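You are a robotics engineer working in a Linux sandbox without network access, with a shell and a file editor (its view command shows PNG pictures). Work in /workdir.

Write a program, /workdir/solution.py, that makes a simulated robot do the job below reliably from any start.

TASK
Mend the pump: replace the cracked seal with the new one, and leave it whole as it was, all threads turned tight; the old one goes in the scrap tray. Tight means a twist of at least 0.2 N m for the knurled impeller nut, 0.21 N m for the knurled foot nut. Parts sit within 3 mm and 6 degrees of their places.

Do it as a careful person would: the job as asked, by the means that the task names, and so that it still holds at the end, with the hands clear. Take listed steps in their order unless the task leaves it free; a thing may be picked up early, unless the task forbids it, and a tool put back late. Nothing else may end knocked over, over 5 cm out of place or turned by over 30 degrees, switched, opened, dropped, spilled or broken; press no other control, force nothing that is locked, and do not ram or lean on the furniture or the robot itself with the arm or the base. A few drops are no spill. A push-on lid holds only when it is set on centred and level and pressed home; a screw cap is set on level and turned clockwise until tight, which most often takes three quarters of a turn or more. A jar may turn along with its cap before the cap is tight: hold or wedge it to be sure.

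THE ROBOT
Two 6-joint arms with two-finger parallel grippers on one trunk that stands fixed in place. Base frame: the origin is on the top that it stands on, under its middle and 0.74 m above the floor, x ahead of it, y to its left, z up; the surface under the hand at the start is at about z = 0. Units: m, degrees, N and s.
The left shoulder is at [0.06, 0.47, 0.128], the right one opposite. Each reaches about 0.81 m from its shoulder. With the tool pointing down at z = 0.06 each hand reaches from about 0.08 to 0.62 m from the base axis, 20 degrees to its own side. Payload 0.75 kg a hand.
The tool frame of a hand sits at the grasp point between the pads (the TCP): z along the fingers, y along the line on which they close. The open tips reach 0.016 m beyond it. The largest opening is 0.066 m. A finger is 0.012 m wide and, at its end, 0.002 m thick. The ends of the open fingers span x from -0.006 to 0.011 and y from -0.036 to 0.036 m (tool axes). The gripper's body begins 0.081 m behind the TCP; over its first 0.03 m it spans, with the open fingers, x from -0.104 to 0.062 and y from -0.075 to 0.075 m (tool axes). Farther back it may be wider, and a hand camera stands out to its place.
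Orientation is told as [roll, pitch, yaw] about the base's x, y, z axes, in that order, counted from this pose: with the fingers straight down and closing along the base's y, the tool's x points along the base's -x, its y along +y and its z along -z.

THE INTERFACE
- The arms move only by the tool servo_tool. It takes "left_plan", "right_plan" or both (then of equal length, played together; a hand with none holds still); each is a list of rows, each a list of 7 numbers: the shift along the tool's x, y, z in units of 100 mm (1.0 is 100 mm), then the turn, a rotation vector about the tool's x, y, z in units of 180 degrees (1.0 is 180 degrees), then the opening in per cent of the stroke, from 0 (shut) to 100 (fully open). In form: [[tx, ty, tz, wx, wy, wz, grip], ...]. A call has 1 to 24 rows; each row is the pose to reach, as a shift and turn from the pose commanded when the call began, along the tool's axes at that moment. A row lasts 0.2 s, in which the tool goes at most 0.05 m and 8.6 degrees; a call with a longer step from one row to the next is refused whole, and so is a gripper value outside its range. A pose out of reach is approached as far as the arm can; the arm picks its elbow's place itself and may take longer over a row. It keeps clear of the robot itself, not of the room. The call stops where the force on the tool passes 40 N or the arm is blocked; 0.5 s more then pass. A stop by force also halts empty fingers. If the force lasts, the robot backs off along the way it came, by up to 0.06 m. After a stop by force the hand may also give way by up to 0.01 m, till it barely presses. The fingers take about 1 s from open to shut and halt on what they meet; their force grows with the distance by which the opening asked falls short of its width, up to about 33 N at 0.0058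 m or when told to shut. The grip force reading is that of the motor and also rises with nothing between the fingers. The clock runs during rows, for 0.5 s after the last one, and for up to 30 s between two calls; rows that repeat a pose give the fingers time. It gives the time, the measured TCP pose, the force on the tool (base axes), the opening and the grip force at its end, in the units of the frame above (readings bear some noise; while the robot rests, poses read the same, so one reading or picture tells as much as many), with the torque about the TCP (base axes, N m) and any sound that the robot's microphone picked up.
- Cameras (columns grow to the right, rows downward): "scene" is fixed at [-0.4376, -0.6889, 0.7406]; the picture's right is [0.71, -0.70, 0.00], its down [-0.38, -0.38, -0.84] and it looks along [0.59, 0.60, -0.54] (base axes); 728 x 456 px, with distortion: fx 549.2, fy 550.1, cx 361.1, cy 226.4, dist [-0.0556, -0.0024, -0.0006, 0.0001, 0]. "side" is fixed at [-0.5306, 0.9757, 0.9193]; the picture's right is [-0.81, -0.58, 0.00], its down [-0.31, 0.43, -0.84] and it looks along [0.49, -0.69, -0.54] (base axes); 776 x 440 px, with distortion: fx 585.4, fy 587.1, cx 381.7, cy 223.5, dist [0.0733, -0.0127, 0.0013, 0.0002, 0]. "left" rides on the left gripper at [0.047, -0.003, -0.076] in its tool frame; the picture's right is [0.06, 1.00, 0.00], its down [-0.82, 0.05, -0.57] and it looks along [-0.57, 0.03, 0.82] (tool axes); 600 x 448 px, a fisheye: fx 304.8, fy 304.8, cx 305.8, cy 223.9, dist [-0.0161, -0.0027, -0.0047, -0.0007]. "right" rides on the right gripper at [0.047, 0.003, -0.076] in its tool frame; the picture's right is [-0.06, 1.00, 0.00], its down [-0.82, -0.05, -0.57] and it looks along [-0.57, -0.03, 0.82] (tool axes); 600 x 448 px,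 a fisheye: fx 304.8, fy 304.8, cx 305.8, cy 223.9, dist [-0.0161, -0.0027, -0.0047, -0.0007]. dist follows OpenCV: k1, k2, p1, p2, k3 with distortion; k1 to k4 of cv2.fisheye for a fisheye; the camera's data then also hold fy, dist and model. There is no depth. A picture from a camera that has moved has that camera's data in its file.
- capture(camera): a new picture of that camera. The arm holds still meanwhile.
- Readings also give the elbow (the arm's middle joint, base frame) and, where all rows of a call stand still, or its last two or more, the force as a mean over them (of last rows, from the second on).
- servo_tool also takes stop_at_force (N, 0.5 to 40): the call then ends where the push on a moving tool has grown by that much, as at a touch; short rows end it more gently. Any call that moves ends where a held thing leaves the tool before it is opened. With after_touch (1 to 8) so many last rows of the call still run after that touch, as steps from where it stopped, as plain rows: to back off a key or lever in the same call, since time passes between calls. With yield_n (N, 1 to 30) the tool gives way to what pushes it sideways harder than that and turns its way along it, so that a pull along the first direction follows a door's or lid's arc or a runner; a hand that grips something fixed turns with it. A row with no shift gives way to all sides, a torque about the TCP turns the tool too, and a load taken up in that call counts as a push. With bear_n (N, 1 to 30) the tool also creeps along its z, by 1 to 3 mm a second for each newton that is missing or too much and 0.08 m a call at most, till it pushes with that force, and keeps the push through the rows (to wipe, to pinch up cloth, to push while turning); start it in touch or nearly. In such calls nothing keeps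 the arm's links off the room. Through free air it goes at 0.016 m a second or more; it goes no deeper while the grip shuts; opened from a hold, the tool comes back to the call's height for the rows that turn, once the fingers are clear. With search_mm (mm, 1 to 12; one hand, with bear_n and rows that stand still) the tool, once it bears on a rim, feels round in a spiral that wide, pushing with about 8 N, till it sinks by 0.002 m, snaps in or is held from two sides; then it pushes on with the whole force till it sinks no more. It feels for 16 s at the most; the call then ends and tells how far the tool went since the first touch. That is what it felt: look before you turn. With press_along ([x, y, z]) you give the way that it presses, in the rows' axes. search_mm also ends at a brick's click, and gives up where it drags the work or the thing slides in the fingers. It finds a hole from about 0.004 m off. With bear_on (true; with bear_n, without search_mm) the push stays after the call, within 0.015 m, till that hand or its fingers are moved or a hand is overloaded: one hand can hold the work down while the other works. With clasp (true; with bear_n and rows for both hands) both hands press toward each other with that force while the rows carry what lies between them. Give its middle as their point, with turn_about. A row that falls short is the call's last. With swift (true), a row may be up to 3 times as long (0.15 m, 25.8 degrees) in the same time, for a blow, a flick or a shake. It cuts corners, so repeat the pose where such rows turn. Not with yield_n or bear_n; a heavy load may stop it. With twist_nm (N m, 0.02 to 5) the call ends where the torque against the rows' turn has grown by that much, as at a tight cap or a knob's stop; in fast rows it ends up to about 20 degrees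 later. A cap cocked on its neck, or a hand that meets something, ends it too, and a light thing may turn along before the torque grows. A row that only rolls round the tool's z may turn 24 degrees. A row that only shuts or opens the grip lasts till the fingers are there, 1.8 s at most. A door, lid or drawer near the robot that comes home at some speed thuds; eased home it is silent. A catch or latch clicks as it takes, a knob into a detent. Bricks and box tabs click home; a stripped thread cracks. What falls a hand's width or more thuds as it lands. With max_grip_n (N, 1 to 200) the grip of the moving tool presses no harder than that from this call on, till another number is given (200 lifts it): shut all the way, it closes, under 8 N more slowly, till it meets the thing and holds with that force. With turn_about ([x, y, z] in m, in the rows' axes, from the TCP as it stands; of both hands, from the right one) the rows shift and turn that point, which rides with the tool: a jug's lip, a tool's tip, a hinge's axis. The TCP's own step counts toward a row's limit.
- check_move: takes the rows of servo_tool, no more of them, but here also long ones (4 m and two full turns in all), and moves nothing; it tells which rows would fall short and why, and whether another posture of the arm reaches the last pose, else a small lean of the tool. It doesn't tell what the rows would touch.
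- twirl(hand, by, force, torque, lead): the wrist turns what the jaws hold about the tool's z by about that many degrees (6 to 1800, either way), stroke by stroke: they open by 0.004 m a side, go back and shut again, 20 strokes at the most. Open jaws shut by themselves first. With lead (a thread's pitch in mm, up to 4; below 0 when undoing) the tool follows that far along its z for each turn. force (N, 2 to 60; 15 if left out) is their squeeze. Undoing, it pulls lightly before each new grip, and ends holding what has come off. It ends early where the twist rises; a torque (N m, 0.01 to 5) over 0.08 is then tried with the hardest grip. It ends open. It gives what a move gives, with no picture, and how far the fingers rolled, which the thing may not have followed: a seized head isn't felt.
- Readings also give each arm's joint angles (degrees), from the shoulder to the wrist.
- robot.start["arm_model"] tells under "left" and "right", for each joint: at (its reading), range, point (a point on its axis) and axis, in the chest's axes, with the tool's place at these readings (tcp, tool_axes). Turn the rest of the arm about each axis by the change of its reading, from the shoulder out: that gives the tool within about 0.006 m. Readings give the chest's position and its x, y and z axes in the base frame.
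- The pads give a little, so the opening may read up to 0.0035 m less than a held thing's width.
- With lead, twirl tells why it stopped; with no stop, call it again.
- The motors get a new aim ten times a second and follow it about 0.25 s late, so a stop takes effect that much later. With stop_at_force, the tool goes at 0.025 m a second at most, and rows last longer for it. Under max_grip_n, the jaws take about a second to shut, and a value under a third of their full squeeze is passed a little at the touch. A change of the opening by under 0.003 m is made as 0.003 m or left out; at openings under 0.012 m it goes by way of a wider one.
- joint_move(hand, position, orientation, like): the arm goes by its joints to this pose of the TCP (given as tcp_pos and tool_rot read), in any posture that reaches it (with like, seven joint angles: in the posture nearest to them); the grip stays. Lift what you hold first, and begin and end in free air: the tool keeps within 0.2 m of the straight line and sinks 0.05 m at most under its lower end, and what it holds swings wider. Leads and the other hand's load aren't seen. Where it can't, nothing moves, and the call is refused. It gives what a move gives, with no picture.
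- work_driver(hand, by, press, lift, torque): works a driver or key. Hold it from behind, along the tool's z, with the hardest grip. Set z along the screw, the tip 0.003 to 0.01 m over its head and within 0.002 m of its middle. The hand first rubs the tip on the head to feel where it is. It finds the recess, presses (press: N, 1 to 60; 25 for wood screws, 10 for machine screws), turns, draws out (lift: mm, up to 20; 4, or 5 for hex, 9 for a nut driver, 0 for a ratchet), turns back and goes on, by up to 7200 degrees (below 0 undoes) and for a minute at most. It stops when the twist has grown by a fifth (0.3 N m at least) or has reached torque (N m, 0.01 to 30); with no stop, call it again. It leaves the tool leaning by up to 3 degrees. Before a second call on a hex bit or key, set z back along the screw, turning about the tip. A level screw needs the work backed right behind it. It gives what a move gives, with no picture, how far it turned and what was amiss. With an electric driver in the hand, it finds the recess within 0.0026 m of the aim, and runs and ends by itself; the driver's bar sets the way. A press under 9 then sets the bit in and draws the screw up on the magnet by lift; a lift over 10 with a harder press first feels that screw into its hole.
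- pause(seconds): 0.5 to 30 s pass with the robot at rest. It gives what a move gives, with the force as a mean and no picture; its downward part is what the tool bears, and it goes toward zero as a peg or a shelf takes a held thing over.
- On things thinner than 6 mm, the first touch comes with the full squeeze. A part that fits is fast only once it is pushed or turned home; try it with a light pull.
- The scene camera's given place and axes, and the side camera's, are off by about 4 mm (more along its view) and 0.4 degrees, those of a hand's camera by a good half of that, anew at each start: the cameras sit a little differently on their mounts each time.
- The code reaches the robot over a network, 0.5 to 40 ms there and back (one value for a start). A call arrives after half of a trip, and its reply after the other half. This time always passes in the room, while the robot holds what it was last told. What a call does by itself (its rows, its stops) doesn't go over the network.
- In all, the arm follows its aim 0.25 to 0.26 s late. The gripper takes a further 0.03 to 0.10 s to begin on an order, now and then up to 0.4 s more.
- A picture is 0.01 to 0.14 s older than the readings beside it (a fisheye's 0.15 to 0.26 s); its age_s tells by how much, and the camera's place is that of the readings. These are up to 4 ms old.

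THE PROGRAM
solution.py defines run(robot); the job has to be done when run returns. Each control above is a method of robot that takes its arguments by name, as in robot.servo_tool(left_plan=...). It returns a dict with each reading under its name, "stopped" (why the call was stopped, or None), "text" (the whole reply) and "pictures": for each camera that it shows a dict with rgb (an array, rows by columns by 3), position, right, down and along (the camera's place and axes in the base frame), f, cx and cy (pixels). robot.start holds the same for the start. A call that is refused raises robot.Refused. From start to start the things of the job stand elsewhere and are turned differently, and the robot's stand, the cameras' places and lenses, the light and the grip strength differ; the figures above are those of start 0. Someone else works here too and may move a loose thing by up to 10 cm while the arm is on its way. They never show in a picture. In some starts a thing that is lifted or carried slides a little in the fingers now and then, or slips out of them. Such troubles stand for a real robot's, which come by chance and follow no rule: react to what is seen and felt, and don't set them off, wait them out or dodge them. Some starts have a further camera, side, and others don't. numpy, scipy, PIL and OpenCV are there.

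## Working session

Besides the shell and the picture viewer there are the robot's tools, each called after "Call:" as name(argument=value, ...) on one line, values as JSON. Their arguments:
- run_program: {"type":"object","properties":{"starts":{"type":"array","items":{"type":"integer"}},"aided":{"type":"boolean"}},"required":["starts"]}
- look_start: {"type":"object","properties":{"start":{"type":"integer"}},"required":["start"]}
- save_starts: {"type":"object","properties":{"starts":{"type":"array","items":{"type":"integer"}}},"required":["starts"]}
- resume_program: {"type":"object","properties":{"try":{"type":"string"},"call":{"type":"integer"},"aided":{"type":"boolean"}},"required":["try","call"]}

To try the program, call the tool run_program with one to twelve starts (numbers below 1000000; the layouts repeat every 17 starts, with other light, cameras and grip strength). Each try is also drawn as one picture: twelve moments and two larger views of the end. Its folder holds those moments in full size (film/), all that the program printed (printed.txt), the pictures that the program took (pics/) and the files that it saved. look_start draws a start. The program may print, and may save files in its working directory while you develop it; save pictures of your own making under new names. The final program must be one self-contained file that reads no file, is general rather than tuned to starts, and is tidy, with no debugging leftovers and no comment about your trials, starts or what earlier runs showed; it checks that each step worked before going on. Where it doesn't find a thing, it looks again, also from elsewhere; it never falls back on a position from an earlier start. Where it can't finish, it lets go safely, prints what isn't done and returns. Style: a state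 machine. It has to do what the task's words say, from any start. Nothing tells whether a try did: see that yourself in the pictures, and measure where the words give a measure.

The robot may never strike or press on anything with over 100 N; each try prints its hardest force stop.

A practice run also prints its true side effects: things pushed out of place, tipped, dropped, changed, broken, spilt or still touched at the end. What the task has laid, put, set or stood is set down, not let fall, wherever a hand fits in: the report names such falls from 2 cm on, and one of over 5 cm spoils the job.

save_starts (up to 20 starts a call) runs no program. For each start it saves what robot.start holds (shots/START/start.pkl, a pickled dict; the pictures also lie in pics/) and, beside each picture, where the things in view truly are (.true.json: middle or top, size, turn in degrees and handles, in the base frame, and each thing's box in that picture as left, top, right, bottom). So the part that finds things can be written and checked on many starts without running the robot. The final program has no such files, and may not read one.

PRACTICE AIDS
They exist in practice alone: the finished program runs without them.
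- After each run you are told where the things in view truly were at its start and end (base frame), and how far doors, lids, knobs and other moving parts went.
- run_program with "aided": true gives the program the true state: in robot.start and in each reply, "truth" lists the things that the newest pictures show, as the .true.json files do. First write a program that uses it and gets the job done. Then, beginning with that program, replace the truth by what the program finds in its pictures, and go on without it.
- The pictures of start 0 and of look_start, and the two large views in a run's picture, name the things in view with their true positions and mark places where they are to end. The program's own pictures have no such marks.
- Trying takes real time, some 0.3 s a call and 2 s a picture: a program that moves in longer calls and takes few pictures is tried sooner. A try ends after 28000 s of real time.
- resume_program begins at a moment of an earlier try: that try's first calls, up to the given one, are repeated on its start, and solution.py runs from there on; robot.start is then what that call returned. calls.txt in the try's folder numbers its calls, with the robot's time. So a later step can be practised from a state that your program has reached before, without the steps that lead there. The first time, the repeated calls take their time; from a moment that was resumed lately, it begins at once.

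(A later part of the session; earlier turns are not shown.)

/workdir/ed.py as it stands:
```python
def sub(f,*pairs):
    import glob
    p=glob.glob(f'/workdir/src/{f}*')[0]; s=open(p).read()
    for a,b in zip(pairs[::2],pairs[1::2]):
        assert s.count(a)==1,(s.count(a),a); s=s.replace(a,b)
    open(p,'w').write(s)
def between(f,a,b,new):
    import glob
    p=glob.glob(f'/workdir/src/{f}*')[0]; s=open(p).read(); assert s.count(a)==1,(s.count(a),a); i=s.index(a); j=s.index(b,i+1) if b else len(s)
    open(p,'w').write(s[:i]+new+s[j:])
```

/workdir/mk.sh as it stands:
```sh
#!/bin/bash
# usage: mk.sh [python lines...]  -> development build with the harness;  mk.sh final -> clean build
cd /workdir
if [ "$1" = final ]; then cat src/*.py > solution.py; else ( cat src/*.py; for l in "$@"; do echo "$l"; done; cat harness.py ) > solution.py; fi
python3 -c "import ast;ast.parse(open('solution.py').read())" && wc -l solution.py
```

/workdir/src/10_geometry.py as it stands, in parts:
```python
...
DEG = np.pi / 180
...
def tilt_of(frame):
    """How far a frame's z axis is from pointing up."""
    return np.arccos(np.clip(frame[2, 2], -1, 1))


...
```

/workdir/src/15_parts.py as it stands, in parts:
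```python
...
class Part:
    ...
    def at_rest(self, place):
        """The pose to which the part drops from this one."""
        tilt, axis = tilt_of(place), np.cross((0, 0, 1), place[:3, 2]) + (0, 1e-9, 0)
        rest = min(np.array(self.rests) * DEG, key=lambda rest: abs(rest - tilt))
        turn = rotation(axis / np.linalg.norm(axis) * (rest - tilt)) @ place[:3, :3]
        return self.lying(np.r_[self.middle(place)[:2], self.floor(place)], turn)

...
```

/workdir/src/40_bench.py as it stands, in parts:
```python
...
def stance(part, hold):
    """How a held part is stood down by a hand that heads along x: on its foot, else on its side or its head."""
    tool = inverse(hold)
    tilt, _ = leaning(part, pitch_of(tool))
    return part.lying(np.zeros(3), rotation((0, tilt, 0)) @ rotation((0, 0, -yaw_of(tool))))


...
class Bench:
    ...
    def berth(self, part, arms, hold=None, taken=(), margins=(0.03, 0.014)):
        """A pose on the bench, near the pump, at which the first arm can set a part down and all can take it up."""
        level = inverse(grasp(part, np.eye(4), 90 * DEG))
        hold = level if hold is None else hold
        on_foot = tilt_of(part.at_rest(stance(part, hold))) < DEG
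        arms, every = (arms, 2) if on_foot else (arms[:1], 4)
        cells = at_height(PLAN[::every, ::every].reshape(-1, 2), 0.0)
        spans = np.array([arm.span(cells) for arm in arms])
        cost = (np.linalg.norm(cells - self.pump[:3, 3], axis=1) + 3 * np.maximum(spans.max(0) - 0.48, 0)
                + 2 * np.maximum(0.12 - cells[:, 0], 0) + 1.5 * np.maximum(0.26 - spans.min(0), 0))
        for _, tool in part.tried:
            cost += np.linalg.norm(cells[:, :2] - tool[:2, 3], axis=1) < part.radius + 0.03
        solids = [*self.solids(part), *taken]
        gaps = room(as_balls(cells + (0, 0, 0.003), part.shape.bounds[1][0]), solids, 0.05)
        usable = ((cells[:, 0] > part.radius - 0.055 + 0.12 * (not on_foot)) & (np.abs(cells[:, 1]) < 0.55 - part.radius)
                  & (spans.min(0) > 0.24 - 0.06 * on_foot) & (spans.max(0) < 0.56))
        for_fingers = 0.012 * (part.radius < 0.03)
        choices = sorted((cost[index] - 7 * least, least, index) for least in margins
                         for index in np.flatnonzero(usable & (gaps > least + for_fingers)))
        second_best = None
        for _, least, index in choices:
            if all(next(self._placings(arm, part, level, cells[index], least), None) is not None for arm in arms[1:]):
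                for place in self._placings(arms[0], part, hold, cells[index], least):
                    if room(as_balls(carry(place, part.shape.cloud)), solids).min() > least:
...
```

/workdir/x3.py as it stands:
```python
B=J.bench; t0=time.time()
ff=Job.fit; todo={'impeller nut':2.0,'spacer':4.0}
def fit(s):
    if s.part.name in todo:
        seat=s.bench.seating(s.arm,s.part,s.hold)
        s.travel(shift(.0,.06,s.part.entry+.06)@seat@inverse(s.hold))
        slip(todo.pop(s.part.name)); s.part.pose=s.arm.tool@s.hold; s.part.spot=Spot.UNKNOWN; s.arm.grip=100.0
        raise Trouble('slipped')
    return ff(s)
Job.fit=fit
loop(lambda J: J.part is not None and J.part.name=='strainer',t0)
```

```bash
cd /workdir && cat > e.py <<'E'
from ed import *
sub('40','''        on_foot = tilt_of(part.at_rest(stance(part, hold))) < DEG
''','''        on_foot = tilt_of(part.at_rest(stance(part, hold))) < DEG
        may_roll = tilt_of(stance(part, hold)) > 10 * DEG
''','''        usable = ((cells[:, 0] > part.radius - 0.055 + 0.12 * (not on_foot)) & (np.abs(cells[:, 1]) < 0.55 - part.radius)
''','''        usable = ((cells[:, 0] > part.radius - 0.055 + 0.08 * may_roll) & (np.abs(cells[:, 1]) < 0.55 - part.radius)
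''')
E
python3 e.py; (timeout 550 python3 t2.py "range(9)" > v/o1 & timeout 550 python3 t2.py "range(9,17)" > v/o2; wait); cat v/o1 v/o2
```

```text
0 l0.23 l0.21 l0.23 l0.21 l0.21 l0.21 l0.21 l0.21 l0.21 | l tilt 20 yaw -85 free 17 | r tilt 20 yaw -65 free 15 18.3
1 r0.21 l0.21 l0.23 r0.21 l0.21 l0.21 l0.21 l0.21 direct r0.21 | l tilt 20 yaw -75 free 12 | r tilt 0 yaw 125 free 14 5.7
2 r0.21 l0.21 l0.23 r0.21 l0.21 l0.21 l0.21 l0.21 l0.19 | l tilt 0 yaw -77 free 13 | r tilt 0 yaw -77 free 13 6.5
3 r0.21 l0.21 l0.23 r0.21 l0.21 l0.21 l0.21 l0.21 direct r0.21 | l tilt 20 yaw -85 free 9 | r tilt 0 yaw 135 free 14 5.6
4 r0.21 l0.21 l0.23 r0.21 l0.21 l0.21 l0.21 l0.21 l0.19 | l tilt 30 yaw -85 free 25 | r tilt 0 yaw 85 free 40 7.3
5 l0.21 l0.21 l0.23 l0.21 l0.21 l0.21 l0.19 l0.21 direct l0.21 | l tilt 20 yaw -61 free 15 | r tilt 20 yaw -61 free 15 6.1
6 l0.21 l0.21 l0.23 l0.21 l0.21 l0.21 l0.21 l0.21 direct l0.21 | l tilt 30 yaw -114 free 23 | r tilt 0 yaw 96 free 40 4.8
7 l0.21 l0.21 l0.23 l0.21 l0.21 l0.21 l0.19 l0.21 l0.19 | l tilt 0 yaw -101 free 9 | r tilt 0 yaw 79 free 7 4.6
8 l0.21 l0.21 l0.23 l0.21 l0.21 l0.21 l0.19 l0.21 l0.19 | l tilt 0 yaw -11 free 8 | r tilt 0 yaw -11 free 8 5.8
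9 r0.21 l0.21 l0.23 r0.21 l0.21 l0.21 l0.21 l0.21 direct r0.21 | l tilt 20 yaw -88 free 9 | r - 5.3
10 l0.21 l0.21 l0.23 l0.21 l0.21 l0.21 l0.19 l0.21 l0.19 | l tilt 0 yaw -66 free 13 | r tilt 0 yaw -66 free 13 5.4
11 r0.21 l0.21 l0.23 r0.21 l0.21 l0.21 l0.19 l0.21 l0.19 | l tilt 10 yaw -89 free 22 | r tilt 0 yaw 91 free 20 5.3
12 r0.21 l0.21 l0.23 r0.21 l0.21 l0.21 l0.21 l0.21 direct r0.21 | l tilt 40 yaw -111 free 15 | r tilt 0 yaw 99 free 40 6.0
13 l0.23 l0.21 l0.23 l0.21 l0.21 l0.21 l0.19 l0.21 l0.19 | l tilt 20 yaw -61 free 6 | r tilt 20 yaw -61 free 6 7.2
14 l0.21 l0.21 l0.23 l0.21 l0.21 l0.21 l0.19 l0.21 l0.19 | l tilt 20 yaw 172 free 14 | r - 6.2
15 l0.21 l0.21 l0.23 l0.21 l0.21 l0.21 l0.19 l0.21 direct l0.21 | l tilt 30 yaw -111 free 14 | r tilt 0 yaw 99 free 32 7.1
16 r0.21 l0.21 l0.23 r0.21 l0.21 l0.21 l0.19 l0.21 l0.19 | l tilt 20 yaw 150 free 8 | r tilt 0 yaw 180 free 11 5.4
```

```bash
cd /workdir && ./mk.sh "RESUME=('024_start48',495)" "EXP='x3.py'"
```

```text
1988 solution.py
```

Call:
resume_program(try="runs/024_start48", call=495, aided=true)

```text
start 48: the program ran to its end; ended at 797 s after 93 calls; force stops 0; side effects: rp seal is still touched; picture: runs/026_start48/film.png
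truly, at the start (base frame, m): new seal middle [0.048, 0.132, 0.007], turned -8.0 degrees; suction plate middle [0.145, 0.1, 0.134], turned -90.0 degrees; strainer basket middle [0.145, 0.1, 0.15], turned -90.0 degrees; stud spacer middle [0.145, 0.166, 0.137], turned -90.0 degrees; stud spacer middle [0.145, 0.034, 0.137], turned -90.0 degrees; knurled foot nut middle [0.145, 0.166, 0.161], turned -90.0 degrees; knurled foot nut middle [0.145, 0.034, 0.161], turned -90.0 degrees; scrap tray top [0.22, -0.16, 0.008], turned -90.0 degrees; drainage pump leaflet middle [0.408, 0.295, 0.133], turned -96.0 degrees; scrap tray middle [0.22, -0.16, 0.022], turned -90.0 degrees
truly, at the end (base frame, m): new seal middle [0.143, 0.105, 0.169], turned 17.0 degrees; open impeller middle [0.245, 0.395, 0.012], turned -35.0 degrees; suction plate middle [0.069, 0.273, 0.01], turned -146.0 degrees; strainer basket middle [0.209, 0.266, 0.02], turned 38.0 degrees; stud spacer middle [0.109, -0.06, 0.007], turned -71.0 degrees; stud spacer middle [0.26, 0.198, 0.007], turned -93.0 degrees; knurled foot nut middle [0.272, 0.487, 0.013], turned -71.0 degrees; knurled foot nut middle [-0.018, 0.191, 0.013], turned 153.0 degrees; knurled impeller nut middle [0.176, 0.345, 0.007], turned 176.0 degrees; cracked seal middle [0.22, -0.159, 0.015], turned 52.0 degrees; scrap tray top [0.22, -0.16, 0.008], turned -90.0 degrees; scrap tray middle [0.22, -0.16, 0.022], turned -90.0 degrees; drainage pump leaflet middle [0.408, 0.295, 0.133], turned -96.0 degrees
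park: the left arm has no free way to [ 0.33  -0.01   0.073]
CRASH
```

```bash
cd /workdir && cut -c1-200 runs/026_start48/log.txt | head -190
```

```text
 495      0 == SEARCH new seal [0s]
 499    679   look left [145. 205. 156.] rolled 2 tilt 0
 499    679     find new seal 499 [-19.  99.   7.] 180 0.91 0.87
 505    694   look left [  5. 113.  84.] rolled 95 tilt 15
 505    694     fit ['SEAL'] sup 0.67/0.63 n 123 0.9 -0.7 1.1 -0.1 0.1 -0.0
 505    694 == FETCH new seal [19s]
 511    700   look left [-26.  97.  66.] rolled 51 tilt 41
 511    700     fit ['SEAL'] sup 0.87/0.86 n 124 -0.1 0.1 0.3 0.0 -0.2 0.0
 514    703   look left [-26.  98.  39.] rolled 49 tilt 40
 514    703     fit ['SEAL'] sup 0.84/0.80 n 122 -0.3 -0.3 0.8 0.0 -0.2 -0.0
 518    707     settle 0.6 -0.1 1.3 0.4 -0.6 0.1
 519    709     shut w 28.6 z 19.1 grip 33.0 [-1.9 -1.9  0.2]
 520    710     push -0.9 -1.0 -1.2 0.1 0.5 0.1 z 42.9 F [-0.9 -1.  -5.8]
 520    710 == PARK new seal [34s]
 520    710 PRINT park: the left arm has no free way to [ 0.33  -0.01   0.073]
 520    710 == RECOVER new seal [36s]
 522    714     push 0.8 1.0 -1.7 0.4 -0.1 -0.0 z 54.1 F [ 1.5  0.9 -7.4]
 522    714 == PARK new seal [39s]
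 528    726   look left [304. 519.  73.] rolled -130 tilt 45
 528    726     fit ['SEAL'] sup 0.93/0.91 n 120 -1.5 -0.1 0.0 0.0 2.0 0.0
 528    726     fit ['SEAL'] sup 0.94/0.93 n 120 -1.5 -0.1 0.1 0.1 2.4 0.0
 528    726     hold [ 3.1 -0.1  8.3] tilt 141.5
 529    728     settle -0.6 0.0 2.8 -0.2 0.2 -0.1
 530    729     push 0.0 0.0 -0.6 0.1 -0.1 -0.2 z 30.7 F [ 0.4 -0.9  3.6]
 531    730     push -0.1 0.0 0.4 0.1 0.0 -0.1 z 29.5 F [-3.6  0.2  0.8]
 532    731     push 0.2 -0.0 1.1 0.1 -0.1 -0.2 z 28.0 F [-4.2  0.1  3.3]
 533    732     push 0.4 0.0 0.5 0.2 -0.1 -0.0 z 25.3 F [ 1.5 -2.7  7.3]
 534    733     push 1.0 0.3 2.2 0.5 -0.3 -0.2 z 24.8 F [-0.2 -2.1 12.8]
 536    736     push -1.1 -1.8 1.0 -0.0 0.2 0.1 z 70.6 F [-1.6  2.1 -6.6]
 538    736   look left [297. 517.  70.] rolled -133 tilt 47
 538    736     fit ['SEAL'] sup 0.74/0.61 n 120 3.2 -1.9 -0.3 0.3 -0.1 -0.4
 538    736 == FETCH new seal [66s]
 544    745   look left [305. 535.  70.] rolled -29 tilt 41
 544    745     fit ['SEAL'] sup 0.51/0.48 n 115 -1.9 -1.1 -4.7 -0.2 0.1 -0.7
 544    745     fit ['SEAL'] sup 0.79/0.45 n 115 -1.4 -1.2 -0.6 -5.4 1.5 1.5
 547    747   look left [307. 538.  43.] rolled -27 tilt 40
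 547    747     fit ['SEAL'] sup 0.88/0.66 n 115 0.6 1.7 2.0 -0.0 0.0 -1.3
 550    751     settle -0.2 -0.1 -0.6 0.4 0.7 0.0
 551    752     shut w 26.7 z 23.1 grip 33.5 [ 5.3  1.3 -0.1]
 552    753     push -1.2 -0.8 0.2 -0.3 -0.0 -0.2 z 48.3 F [-1.  -1.7 -7.2]
 552    753 == PARK new seal [82s]
 557    761   look left [315.  30.  66.] rolled -114 tilt 45
 557    761     fit ['SEAL'] sup 0.86/0.65 n 97 -0.5 -0.2 -0.2 0.1 -0.4 -0.0
 557    761     fit ['SEAL'] sup 0.86/0.65 n 97 -0.5 -0.2 -0.2 0.2 -0.4 -0.0
 557    761     hold [ 9.2 -0.2 17.1] tilt 49.8
 558    764     settle -1.0 0.2 0.3 -0.1 0.5 0.4
 559    765     push 1.5 0.1 0.4 -0.0 -0.4 -0.1 z 25.5 F [-1.   0.3  3.2]
 560    766     push 0.7 -0.2 0.1 -0.2 -0.0 -0.2 z 22.9 F [ 0.8 -5.   2.2]
 561    767     push 0.1 0.2 0.5 0.1 0.2 0.3 z 21.2 F [-3.8 14.9  2. ]
 562    768     push 1.1 -0.7 2.8 0.0 -0.0 -0.1 z 21.3 F [ 0.2 -5.7  6. ]
 563    768     push 1.2 -0.7 4.8 0.1 -0.5 -0.4 z 21.0 F [-0.4 -6.8 10.6]
 565    771     push -0.2 0.7 -5.6 1.0 0.4 -0.4 z 59.6 F [-0.2  0.2 -6.3]
 567    772   look left [318.  28.  60.] rolled -113 tilt 45
 567    772     fit ['SEAL'] sup 0.77/0.72 n 114 -1.2 -1.5 0.7 0.1 -0.1 0.0
 567    772 == FETCH new seal [108s]
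 573    780   look left [321.  25.  71.] rolled 20 tilt 10
 573    780     fit ['SEAL'] sup 0.86/0.84 n 124 0.1 1.2 0.4 0.0 0.0 0.0
 576    783   look left [325.  28.  43.] rolled 20 tilt 10
 576    783     fit ['SEAL'] sup 0.85/0.83 n 124 -0.1 0.0 -0.3 -0.2 0.0 -0.0
 582    789     settle -0.6 0.1 -3.5 -0.1 0.0 0.0
 583    790     shut w 28.9 z 17.3 grip 33.1 [-4.8  9.6  1.2]
 584    791     push -0.1 0.3 -9.6 1.0 0.6 0.0 z 32.7 F [-1.7  2.4 -6.3]
 584    791 == FIT new seal [127s]
 588    797   look left [137. 100. 180.] rolled 78 tilt 10
 588    797     fit ['SEAL'] sup 0.79/0.75 n 121 -1.4 -0.1 -0.8 -0.1 -2.3 -0.0
 588    797     fit ['SEAL'] sup 0.79/0.77 n 122 -1.5 -0.1 -0.8 -0.1 -2.9 -0.0
 588    797     hold [-0.3 -0.1 16.6] tilt 12.2
 588    797 CRASH Traceback (most recent call last):
  File "solution.py", line 1982, in loop
    try: J.step()
         ~~~~~~^^
  File "solution.py", line 1359, in step
    self.state = getattr(self, state.name.lower())()
                 ~~~~~~~~~~~~~~~~~~~~~~~~~~~~~~~~~^^
  File "<string>", line 9, in fit
  File "solution.py", line 1759, in fit
    self.take_bearings(view)
    ~~~~~~~~~~~~~~~~~~^^^^^^
  File "solution.py", line 1410, in take_bearings
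    if not any(self.arm.learn_place(view, self.bench.landmarks(but), hiding + ROBOT, wide) for wide in (False, True)):
           ~~~^^^^^^^^^^^^^^^^^^^^^^^^^^^^^^^^^^^^^^^^^^^^^^^^^^^^^^^^^^^^^^^^^^^^^^^^^^^^^^^^^^^^^^^^^^^^^^^^^^^^^^^
  File "solution.py", line 1410, in <genexpr>
    if not any(self.arm.learn_place(view, self.bench.landmarks(but), hiding + ROBOT, wide) for wide in (False, True)):
               ~~~~~~~~~~~~~~~~~~~~^^^^^^^^^^^^^^^^^^^^^^^^^^^^^^^^^^^^^^^^^^^^^^^^^^^^^^^
  File "solution.py", line 908, in learn_place
    return self._learn(view, lambda errors: inverse(self._camera(errors)) @ frame, spread(0.15, 0.08),
           ~~~~~~~~~~~^^^^^^^^^^^^^^^^^^^^^^^^^^^^^^^^^^^^^^^^^^^^^^^^^^^^^^^^^^^^^^^^^^^^^^^^^^^^^^^^
                       things, 0.6, others=others, guesses=guesses, search=22 if wide else 8)
                       ^^^^^^^^^^^^^^^^^^^^^^^^^^^^^^^^^^^^^^^^^^^^^^^^^^^^^^^^^^^^^^^^^^^^^^
  File "solution.py", line 883, in _learn
    fit = view.fit(things, view.pose @ now, expected, **options)
  File "solution.py", line 1897, in g
    r=f(s,*a,**k); after(s,r,*a,**k); return r
  File "solution.py", line 546, in fit
    points, pixels, normals = outline(guess)
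                              ~~~~~~~^^^^^^^
  File "solution.py", line 541, in outline
    points, pixels, normals = self.outline([(shape, motion(twist) @ at) for shape, at in things], others)
                              ~~~~~~~~~~~~^^^^^^^^^^^^^^^^^^^^^^^^^^^^^^^^^^^^^^^^^^^^^^^^^^^^^^^^^^^^^^^
  File "solution.py", line 490, in outline
    shown = self.shows(points, [*things, *others])
  File "solution.py", line 461, in shows
    shown[shown] = ~shape.hides(carry(back, self.pose[:3, 3]), carry(back, flat[shown]))
                    ~~~~~~~~~~~^^^^^^^^^^^^^^^^^^^^^^^^^^^^^^^^^^^^^^^^^^^^^^^^^^^^^^^^^
  File "solution.py", line 139, in hides
    if np.any(span.max(0) < self.bounds[0]) or np.any(span.min(0) > self.bounds[1]):
                            ^^^^^^^^^^^
    val = self.func(instance)
  File "solution.py", line 170, in bounds
    return corners.min(0), corners.max(0)
           ~~~~~~~~~~~^^^
    return umr_minimum(a, axis, None, out, keepdims, initial, where)
ValueError: zero-size array to reduction operation minimum which has no identity
```

```bash
cd /workdir && cat > e.py <<'E'
from ed import *
sub('10','return corners.min(0), corners.max(0)','return corners.min(0, initial=np.inf), corners.max(0, initial=-np.inf)')
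E
python3 e.py; ./mk.sh "RESUME=('026_start48',584)" "EXP='x3.py'"
```

```text
1988 solution.py
```

Call:
resume_program(try="runs/026_start48", call=584, aided=true)

```text
start 48: the program ran to its end; ended at 1220 s after 330 calls; force stops 3, the hardest at 48 N; side effects: none; picture: runs/027_start48/film.png
truly, at the start (base frame, m): new seal middle [0.048, 0.132, 0.007], turned -8.0 degrees; suction plate middle [0.145, 0.1, 0.134], turned -90.0 degrees; strainer basket middle [0.145, 0.1, 0.15], turned -90.0 degrees; stud spacer middle [0.145, 0.166, 0.137], turned -90.0 degrees; stud spacer middle [0.145, 0.034, 0.137], turned -90.0 degrees; knurled foot nut middle [0.145, 0.166, 0.161], turned -90.0 degrees; knurled foot nut middle [0.145, 0.034, 0.161], turned -90.0 degrees; scrap tray top [0.22, -0.16, 0.008], turned -90.0 degrees; drainage pump leaflet middle [0.408, 0.295, 0.133], turned -96.0 degrees; scrap tray middle [0.22, -0.16, 0.022], turned -90.0 degrees
truly, at the end (base frame, m): new seal middle [0.145, 0.1, 0.103], turned 17.0 degrees; open impeller middle [0.145, 0.1, 0.122], turned -91.0 degrees; suction plate middle [0.069, 0.273, 0.01], turned -146.0 degrees; strainer basket middle [0.209, 0.267, 0.02], turned 37.0 degrees; stud spacer middle [0.109, -0.06, 0.007], turned -71.0 degrees; stud spacer middle [0.26, 0.198, 0.007], turned -93.0 degrees; knurled foot nut middle [0.272, 0.487, 0.013], turned -71.0 degrees; knurled foot nut middle [-0.018, 0.191, 0.013], turned 153.0 degrees; knurled impeller nut middle [0.275, 0.376, 0.013], turned 7.0 degrees; cracked seal middle [0.22, -0.159, 0.015], turned 52.0 degrees; scrap tray top [0.22, -0.16, 0.008], turned -90.0 degrees; drainage pump leaflet middle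 [0.408, 0.295, 0.133], turned -96.0 degrees
fit: slipped
fetch: no hand gets at the impeller nut
fetch: the fingers do not close on the impeller nut
fetch: the fingers do not close on the impeller nut
fetch: no hand gets at the impeller nut
fetch: the impeller nut is not where it was
fetch: stopped in row 2 (left hand): the force on the tool passed its limit at 48 N (the readings are from after the stop); the commanded pose is now the measured one
fetch: stopped in row 2 (left hand): the force on the tool passed its limit at 46 N (the readings are from after the stop); the commanded pose is now the measured one
fetch: stopped in row 1 (left hand): the force on the tool passed its limit at 47 N (the readings are from after the stop); the commanded pose is now the measured one
UNDONE 7 troubles 9 t 1220 real 409
```

```bash
cd /workdir && grep -v "push\|    fit \['BODY" runs/027_start48/log.txt | cut -c1-150 | sed -n 1,260p
```

```text
 584      0 == FIT new seal [0s]
 588    797   look left [138.  99. 180.] rolled 78 tilt 10
 588    797     fit ['SEAL'] sup 0.74/0.70 n 121 -1.4 -0.1 -0.8 -0.1 -2.3 -0.0
 588    797     fit ['SEAL'] sup 0.77/0.75 n 122 -1.5 -0.1 -0.8 -0.1 -3.0 -0.0
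 588    797     hold [-0.3 -0.1 16.6] tilt 12.2
 589    798     settle 0.8 0.1 0.3 -0.4 0.0 0.1
 591    799   look left [141.  95. 171.] rolled 77 tilt 12
 591    799     fit ['SEAL'] sup 0.80/0.77 n 122 -0.1 -0.0 0.1 -0.1 -0.6 -0.0
 591    799     fit ['SEAL'] sup 0.82/0.79 n 122 -0.1 -0.0 0.1 -0.0 -1.0 -0.0
 591    799     hold [-0.4 -0.1 16.7] tilt 12.8
 596    804     settle 0.6 0.5 -1.6 0.5 -0.4 0.2
 610    817 == CHECK new seal [32s]
 614    821   look left [141.  94. 182.] rolled 76 tilt 13
 614    821     fit ['SEAL'] sup 0.86/0.80 n 106 0.5 0.1 1.0 1.4 -0.4 -0.0
 614    821 == FETCH impeller [36s]
 620    830   look left [252. 388.  80.] rolled 4 tilt 0
 620    830     fit ['IMPELLER'] sup 0.87/0.83 n 152 -0.2 -0.1 -0.2 0.2 0.0 -0.0
 623    833   look left [252. 390.  54.] rolled 5 tilt 0
 623    833     fit ['IMPELLER'] sup 0.83/0.81 n 145 0.1 0.1 0.2 0.2 -0.0 0.0
 626    836     settle -0.4 0.1 0.2 0.1 -0.1 0.0
 627    837     shut w 23.0 z 33.6 grip 33.1 [ 0.8 -0.3  0.4]
 628    838 == FIT impeller [51s]
 633    844   look left [145.  94. 194.] rolled 5 tilt 0
 633    844     fit ['IMPELLER'] sup 0.95/0.93 n 136 -0.0 -0.1 -0.1 -0.2 -0.3 -0.0
 633    844     fit ['IMPELLER'] sup 0.95/0.93 n 136 -0.0 -0.1 -0.1 -0.2 -0.3 -0.0
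 633    844     hold [ 2.  -0.1 33.1] tilt 0.3
 635    846     settle 0.4 -0.1 -0.6 -0.2 -0.5 -0.4
 637    847   look left [143.  95. 187.] rolled 5 tilt 0
 637    847     fit ['IMPELLER'] sup 0.95/0.94 n 136 -0.0 -0.0 0.0 -0.1 0.0 -0.0
 637    847     fit ['IMPELLER'] sup 0.95/0.94 n 136 -0.0 -0.0 0.0 -0.1 0.0 -0.0
 637    847     hold [ 2.  -0.  33.1] tilt 0.3
 642    852     settle -0.3 0.7 -1.4 0.1 -0.1 -0.0
 655    864 == CHECK impeller [87s]
 659    868   look left [144.  94. 182.] rolled 6 tilt 1
 659    868     fit ['IMPELLER'] sup 0.91/0.87 n 139 0.4 0.1 -0.3 -0.4 0.1 0.0
 659    868 == FETCH impeller nut [91s]
 665    874   look left [178. 342.  66.] rolled -4 tilt 1
 665    874     fit ['IMPELLER_NUT'] sup 0.79/0.77 n 124 0.6 0.0 0.7 0.0 -0.0 0.0
 668    877   look left [182. 341.  43.] rolled -3 tilt 0
 668    877     fit ['IMPELLER_NUT'] sup 0.81/0.80 n 123 0.2 -0.0 0.5 0.0 -0.1 -0.0
 670    879     settle -0.1 -0.6 -0.4 -0.1 -0.0 0.1
 671    881     shut w 24.8 z 19.8 grip 33.3 [ 0.5 -1.4  1.5]
 672    882 == FIT impeller nut [106s]
 677    892 SLIP impeller nut [139. 156. 203.]
 678    892   TRUTH knurled foot nut [0.272, 0.487, 0.013]
 678    892   TRUTH knurled foot nut [-0.018, 0.191, 0.013]
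 678    892   TRUTH knurled impeller nut [-0.001, 0.086, 0.007]
 678    892 PRINT fit: slipped
 678    892 == RECOVER impeller nut [117s]
 680    894 == SEARCH impeller nut [118s]
 684    901   look left [120. 206. 161.] rolled 1 tilt 1
 684    901     find impeller nut 684 [67. 93. 16.] 90 0.63 0.43
 690    915   look left [ 83.  93. 174.] rolled 93 tilt 0
 690    915     fit ['IMPELLER_NUT'] sup 0.87/0.53 n 15 -0.6 1.9 0.1 -0.0 0.0 1.0
 690    915     find impeller nut 684 [267. 300.   6.] 180 0.61 0.54
 696    921   look left [278. 312.  84.] rolled 94 tilt 1
 696    921     fit ['IMPELLER_NUT'] sup 0.58/0.51 n 71 -5.3 -0.5 -0.5 0.0 0.0 0.0
 696    921 == FETCH impeller nut [145s]
 702    930   look left [264. 301.  65.] rolled -61 tilt 1
 702    930     fit ['IMPELLER_NUT'] sup 0.50/0.42 n 62 3.3 1.5 -1.9 0.0 0.0 0.0
 702    930 == FETCH impeller nut [154s]
 706    934   look left [265. 298.  66.] rolled -91 tilt 1
 706    934     fit ['IMPELLER_NUT'] sup 0.52/0.38 n 79 0.8 1.9 -2.8 -0.0 0.0 0.0
 706    934 == FETCH impeller nut [159s]
 712    944   look left [267. 309.  61.] rolled 137 tilt 50
 712    944     fit ['IMPELLER_NUT'] sup 0.57/0.39 n 76 0.7 -31.5 2.1 0.1 -0.1 -0.0
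 712    944 == FETCH impeller nut [167s]
 712    944 PRINT fetch: no hand gets at the impeller nut
 712    944 == RECOVER impeller nut [167s]
 714    946 == SEARCH impeller nut [169s]
 718    952   look left [141. 158. 242.] rolled 1 tilt 1
 718    952     find impeller nut 718 [205. 257.  53.] 0 0.61 0.60
 722    958   look left [223. 265. 135.] rolled 95 tilt 1
 722    958     fit ['IMPELLER_NUT'] sup 0.57/0.57 n 124 10.9 7.6 -3.7 0.0 0.0 0.0
 722    958 == FETCH impeller nut [180s]
 726    962   look left [217. 266. 109.] rolled 86 tilt 0
 726    962     fit ['IMPELLER_NUT'] sup 0.67/0.60 n 123 1.5 1.5 3.0 -0.0 0.0 0.0
 729    964   look left [218. 266.  87.] rolled 86 tilt 0
 729    964     fit ['IMPELLER_NUT'] sup 0.77/0.70 n 124 1.0 1.2 0.6 -0.0 -0.1 -0.0
 733    968     settle -0.3 -0.0 -2.1 -0.2 0.6 -0.0
 734    970     shut w 0.0 z 63.9 grip 25.4 [ 0.5 -0.2 -3.4]
 734    970 PRINT fetch: the fingers do not close on the impeller nut
 734    970 == RECOVER impeller nut [191s]
 737    974 == SEARCH impeller nut [193s]
 741    979   look left [102. 294. 155.] rolled 0 tilt 15
 741    979     find impeller nut 741 [159. 220.   6.] 180 0.70 0.64
 745    990   look left [176. 224. 124.] rolled 94 tilt 1
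 745    990     fit ['IMPELLER_NUT'] sup 0.49/0.42 n 65 -3.5 2.4 -0.8 0.0 -0.0 -0.0
 745    990 == FETCH impeller nut [212s]
 752   1002   look left [153. 224.  68.] rolled -139 tilt 50
 752   1002     fit ['IMPELLER_NUT'] sup 0.47/0.45 n 86 0.9 -0.1 3.7 0.1 -0.0 -0.0
 752   1002 == FETCH impeller nut [221s]
 758   1009   look left [159. 232.  64.] rolled -85 tilt 10
 758   1009     fit ['IMPELLER_NUT'] sup 0.52/0.46 n 84 1.3 0.5 -0.9 0.1 -0.0 0.0
 758   1009 == FETCH impeller nut [228s]
 762   1012   look left [160. 225.  68.] rolled -85 tilt 10
 762   1012     fit ['IMPELLER_NUT'] sup 0.58/0.56 n 77 -0.6 0.2 -1.6 0.0 -0.0 0.0
 765   1016   look left [163. 224.  40.] rolled -83 tilt 10
 765   1016     fit ['IMPELLER_NUT'] sup 0.55/0.50 n 77 -0.3 -0.0 -1.0 0.0 0.0 0.0
 767   1018     settle -0.3 -0.2 -0.3 0.1 -0.1 0.1
 768   1020     shut w 18.9 z 17.5 grip 33.0 [-0.1 -0.9 -0.8]
 768   1020 PRINT fetch: the fingers do not close on the impeller nut
 768   1020 == RECOVER impeller nut [237s]
 771   1023 == SEARCH impeller nut [239s]
 776   1030   look left [233. 174. 149.] rolled 1 tilt 0
 776   1030     find impeller nut 776 [206. 127.  18.] 90 0.64 0.59
 780   1038   look left [220. 132. 177.] rolled 93 tilt 0
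 780   1038     fit ['IMPELLER_NUT'] sup 0.45/0.36 n 111 3.4 3.2 -0.7 0.0 0.1 0.7
 780   1038 == FETCH impeller nut [253s]
 780   1038 PRINT fetch: no hand gets at the impeller nut
 780   1038 == RECOVER impeller nut [253s]
 782   1041 == SEARCH impeller nut [254s]
 786   1045   look left [ 53. 110. 195.] rolled 1 tilt 1
 786   1045     find impeller nut 786 [-5. 86.  6.] 180 0.90 0.87
 791   1055   look left [ 18. 112. 122.] rolled 95 tilt 15
 791   1055     fit ['IMPELLER_NUT'] sup 0.67/0.66 n 108 -0.1 0.1 -0.1 0.0 -0.0 0.0
 791   1055 == FETCH impeller nut [268s]
 797   1066   look left [-6. 91. 64.] rolled -122 tilt 50
 797   1066     fit ['IMPELLER_NUT'] sup 0.63/0.57 n 124 0.3 -1.3 1.9 -0.1 -0.1 -0.0
 800   1068   look left [-8. 92. 42.] rolled -129 tilt 50
 800   1068     fit ['IMPELLER_NUT'] sup 0.76/0.67 n 126 -0.2 0.0 0.1 -0.3 -0.2 0.0
 803   1072     settle 0.3 0.3 -1.6 0.3 0.2 -0.0
 804   1073     shut w 24.6 z 19.3 grip 33.3 [2.4 2.1 1.1]
 805   1074 == PARK impeller nut [283s]
 811   1084   look left [279. 380.  66.] rolled -59 tilt 36
 811   1084     fit ['IMPELLER_NUT'] sup 0.71/0.53 n 121 -1.2 -0.4 0.3 -0.4 -0.1 0.0
 811   1084     fit ['IMPELLER_NUT'] sup 0.75/0.74 n 125 -2.5 0.2 3.0 0.1 -1.8 -0.0
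 811   1084     hold [-2.7 -0.4  9.1] tilt 130.5
 812   1086     settle 1.1 0.4 1.9 -0.1 -0.1 0.2
 821   1094   look left [282. 379.  69.] rolled -57 tilt 37
 821   1094     fit ['IMPELLER_NUT'] sup 0.57/0.52 n 134 -1.5 -1.6 -3.4 -0.1 -0.0 -4.7
 821   1094 == FETCH impeller nut [308s]
 828   1105   look left [277. 363.  67.] rolled 24 tilt 32
 828   1105     fit ['IMPELLER_NUT'] sup 0.46/0.18 n 50 -24.4 10.2 -0.1 0.0 0.0 15.1
 828   1105 PRINT fetch: the impeller nut is not where it was
 828   1105 == RECOVER impeller nut [316s]
 830   1107 == SEARCH impeller nut [317s]
 834   1112   look left [249. 385. 152.] rolled 1 tilt 1
 834   1112     find impeller nut 834 [160. 277.  13.] 90 0.65 0.55
 838   1124   look left [176. 289.  90.] rolled 95 tilt 1
 838   1124     fit ['IMPELLER_NUT'] sup 0.48/0.25 n 50 2.3 -0.4 0.3 0.0 0.0 0.4
 842   1128   look left [364. 409. 187.] rolled 98 tilt 15
 842   1128     find impeller nut 842 [285. 377.   7.] 0 0.62 0.55
 846   1137   look left [282. 364.  87.] rolled -92 tilt 1
 846   1137     fit ['IMPELLER_NUT'] sup 0.44/0.40 n 124 -2.7 -6.1 -2.8 -0.0 0.0 -0.0
 846   1137 == FETCH impeller nut [346s]
 851   1143   look left [278. 379.  61.] rolled -61 tilt 40
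 851   1143     fit ['IMPELLER_NUT'] sup 0.44/0.38 n 102 -2.1 -2.1 -1.5 0.0 0.0 -0.0
 854   1146   look left [278. 377.  33.] rolled -50 tilt 40
 854   1146     fit ['IMPELLER_NUT'] sup 0.54/0.49 n 101 -0.1 0.6 -0.6 0.0 0.0 0.0
 856   1149    !! servo_tool stopped in row 2 (left hand): the force on the tool passed its limit at 48 N (the readings are from after the stop); the 
 856   1149 PRINT fetch: stopped in row 2 (left hand): the force on the tool passed its limit at 48 N (the readings are from after the stop); the comm
 856   1149 == RECOVER impeller nut [355s]
 858   1151 == FETCH impeller nut [356s]
 863   1159   look left [274. 371.  61.] rolled 118 tilt 40
 863   1159     fit ['IMPELLER_NUT'] sup 0.37/0.32 n 123 3.8 -1.7 -1.6 0.1 -0.1 -0.0
 866   1162   look left [282. 374.  35.] rolled 128 tilt 40
 866   1162     fit ['IMPELLER_NUT'] sup 0.34/0.29 n 125 1.2 -2.7 2.8 0.0 0.0 -0.0
 866   1162     fit ['IMPELLER_NUT'] sup 0.44/0.43 n 124 1.2 -2.6 2.9 -4.9 -0.8 0.0
 869   1165    !! servo_tool stopped in row 2 (left hand): the force on the tool passed its limit at 46 N (the readings are from after the stop); the 
 869   1165 PRINT fetch: stopped in row 2 (left hand): the force on the tool passed its limit at 46 N (the readings are from after the stop); the comm
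 869   1165 == RECOVER impeller nut [369s]
 871   1167 == FETCH impeller nut [370s]
 877   1176   look left [278. 367.  62.] rolled -117 tilt 40
 877   1176     fit ['IMPELLER_NUT'] sup 0.55/0.37 n 126 16.8 13.6 -0.8 0.0 -0.1 0.0
 877   1176 == FETCH impeller nut [378s]
 883   1182   look left [294. 381.  56.] rolled -21 tilt 19
 883   1182     fit ['IMPELLER_NUT'] sup 0.60/0.52 n 107 -17.4 -10.3 -1.5 -0.0 0.1 -0.0
 883   1182 == FETCH impeller nut [383s]
 889   1188   look left [279. 368.  63.] rolled -116 tilt 40
 889   1188     fit ['IMPELLER_NUT'] sup 0.41/0.28 n 124 17.7 13.3 -0.2 -0.0 0.0 0.0
 889   1188 == FETCH impeller nut [387s]
 895   1195   look left [295. 385.  56.] rolled -20 tilt 18
 895   1195     fit ['IMPELLER_NUT'] sup 0.44/0.37 n 111 -13.9 -15.6 -3.1 -0.0 0.1 0.0
 895   1195 == FETCH impeller nut [393s]
 901   1200   look left [286. 365.  57.] rolled -30 tilt 19
 901   1200     fit ['IMPELLER_NUT'] sup 0.52/0.50 n 117 7.1 -2.6 -1.5 0.0 -0.1 -0.0
 904   1202   look left [295. 364.  31.] rolled -33 tilt 20
 904   1202     fit ['IMPELLER_NUT'] sup 0.47/0.43 n 118 0.3 0.2 0.7 0.0 -0.1 0.0
 905   1204    !! servo_tool stopped in row 1 (left hand): the force on the tool passed its limit at 47 N (the readings are from after the stop); the 
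 905   1204 PRINT fetch: stopped in row 1 (left hand): the force on the tool passed its limit at 47 N (the readings are from after the stop); the comm
 905   1204 == RECOVER impeller nut [400s]
 907   1206 == FETCH impeller nut [401s]
 911   1213   look left [293. 361.  55.] rolled 148 tilt 10
 911   1213     fit ['IMPELLER_NUT'] sup 0.39/0.29 n 106 -19.7 2.7 -0.4 0.0 -0.0 0.0
 911   1213 == FETCH impeller nut [406s]
 911   1213 == GIVE_UP impeller nut [406s]
 911   1213 == WITHDRAW impeller nut [406s]
 914   1220 PRINT UNDONE 7 troubles 9 t 1220 real 409
```

```bash
cd /workdir && cat l5.py; python3 l5.py 027_start48 "[684,696,786,821,828,834,842,846,851]" 3 0.85
```

```text
exec(open('env.py').read())
run=sys.argv[1]; ns=eval(sys.argv[2])
ims=[lv(run,n)[0].rgb[:,:,::-1] for n in ns]
mont(ims,'v/a.png',int(sys.argv[3]) if len(sys.argv)>3 else 3,float(sys.argv[4]) if len(sys.argv)>4 else 1.0,ns)
```

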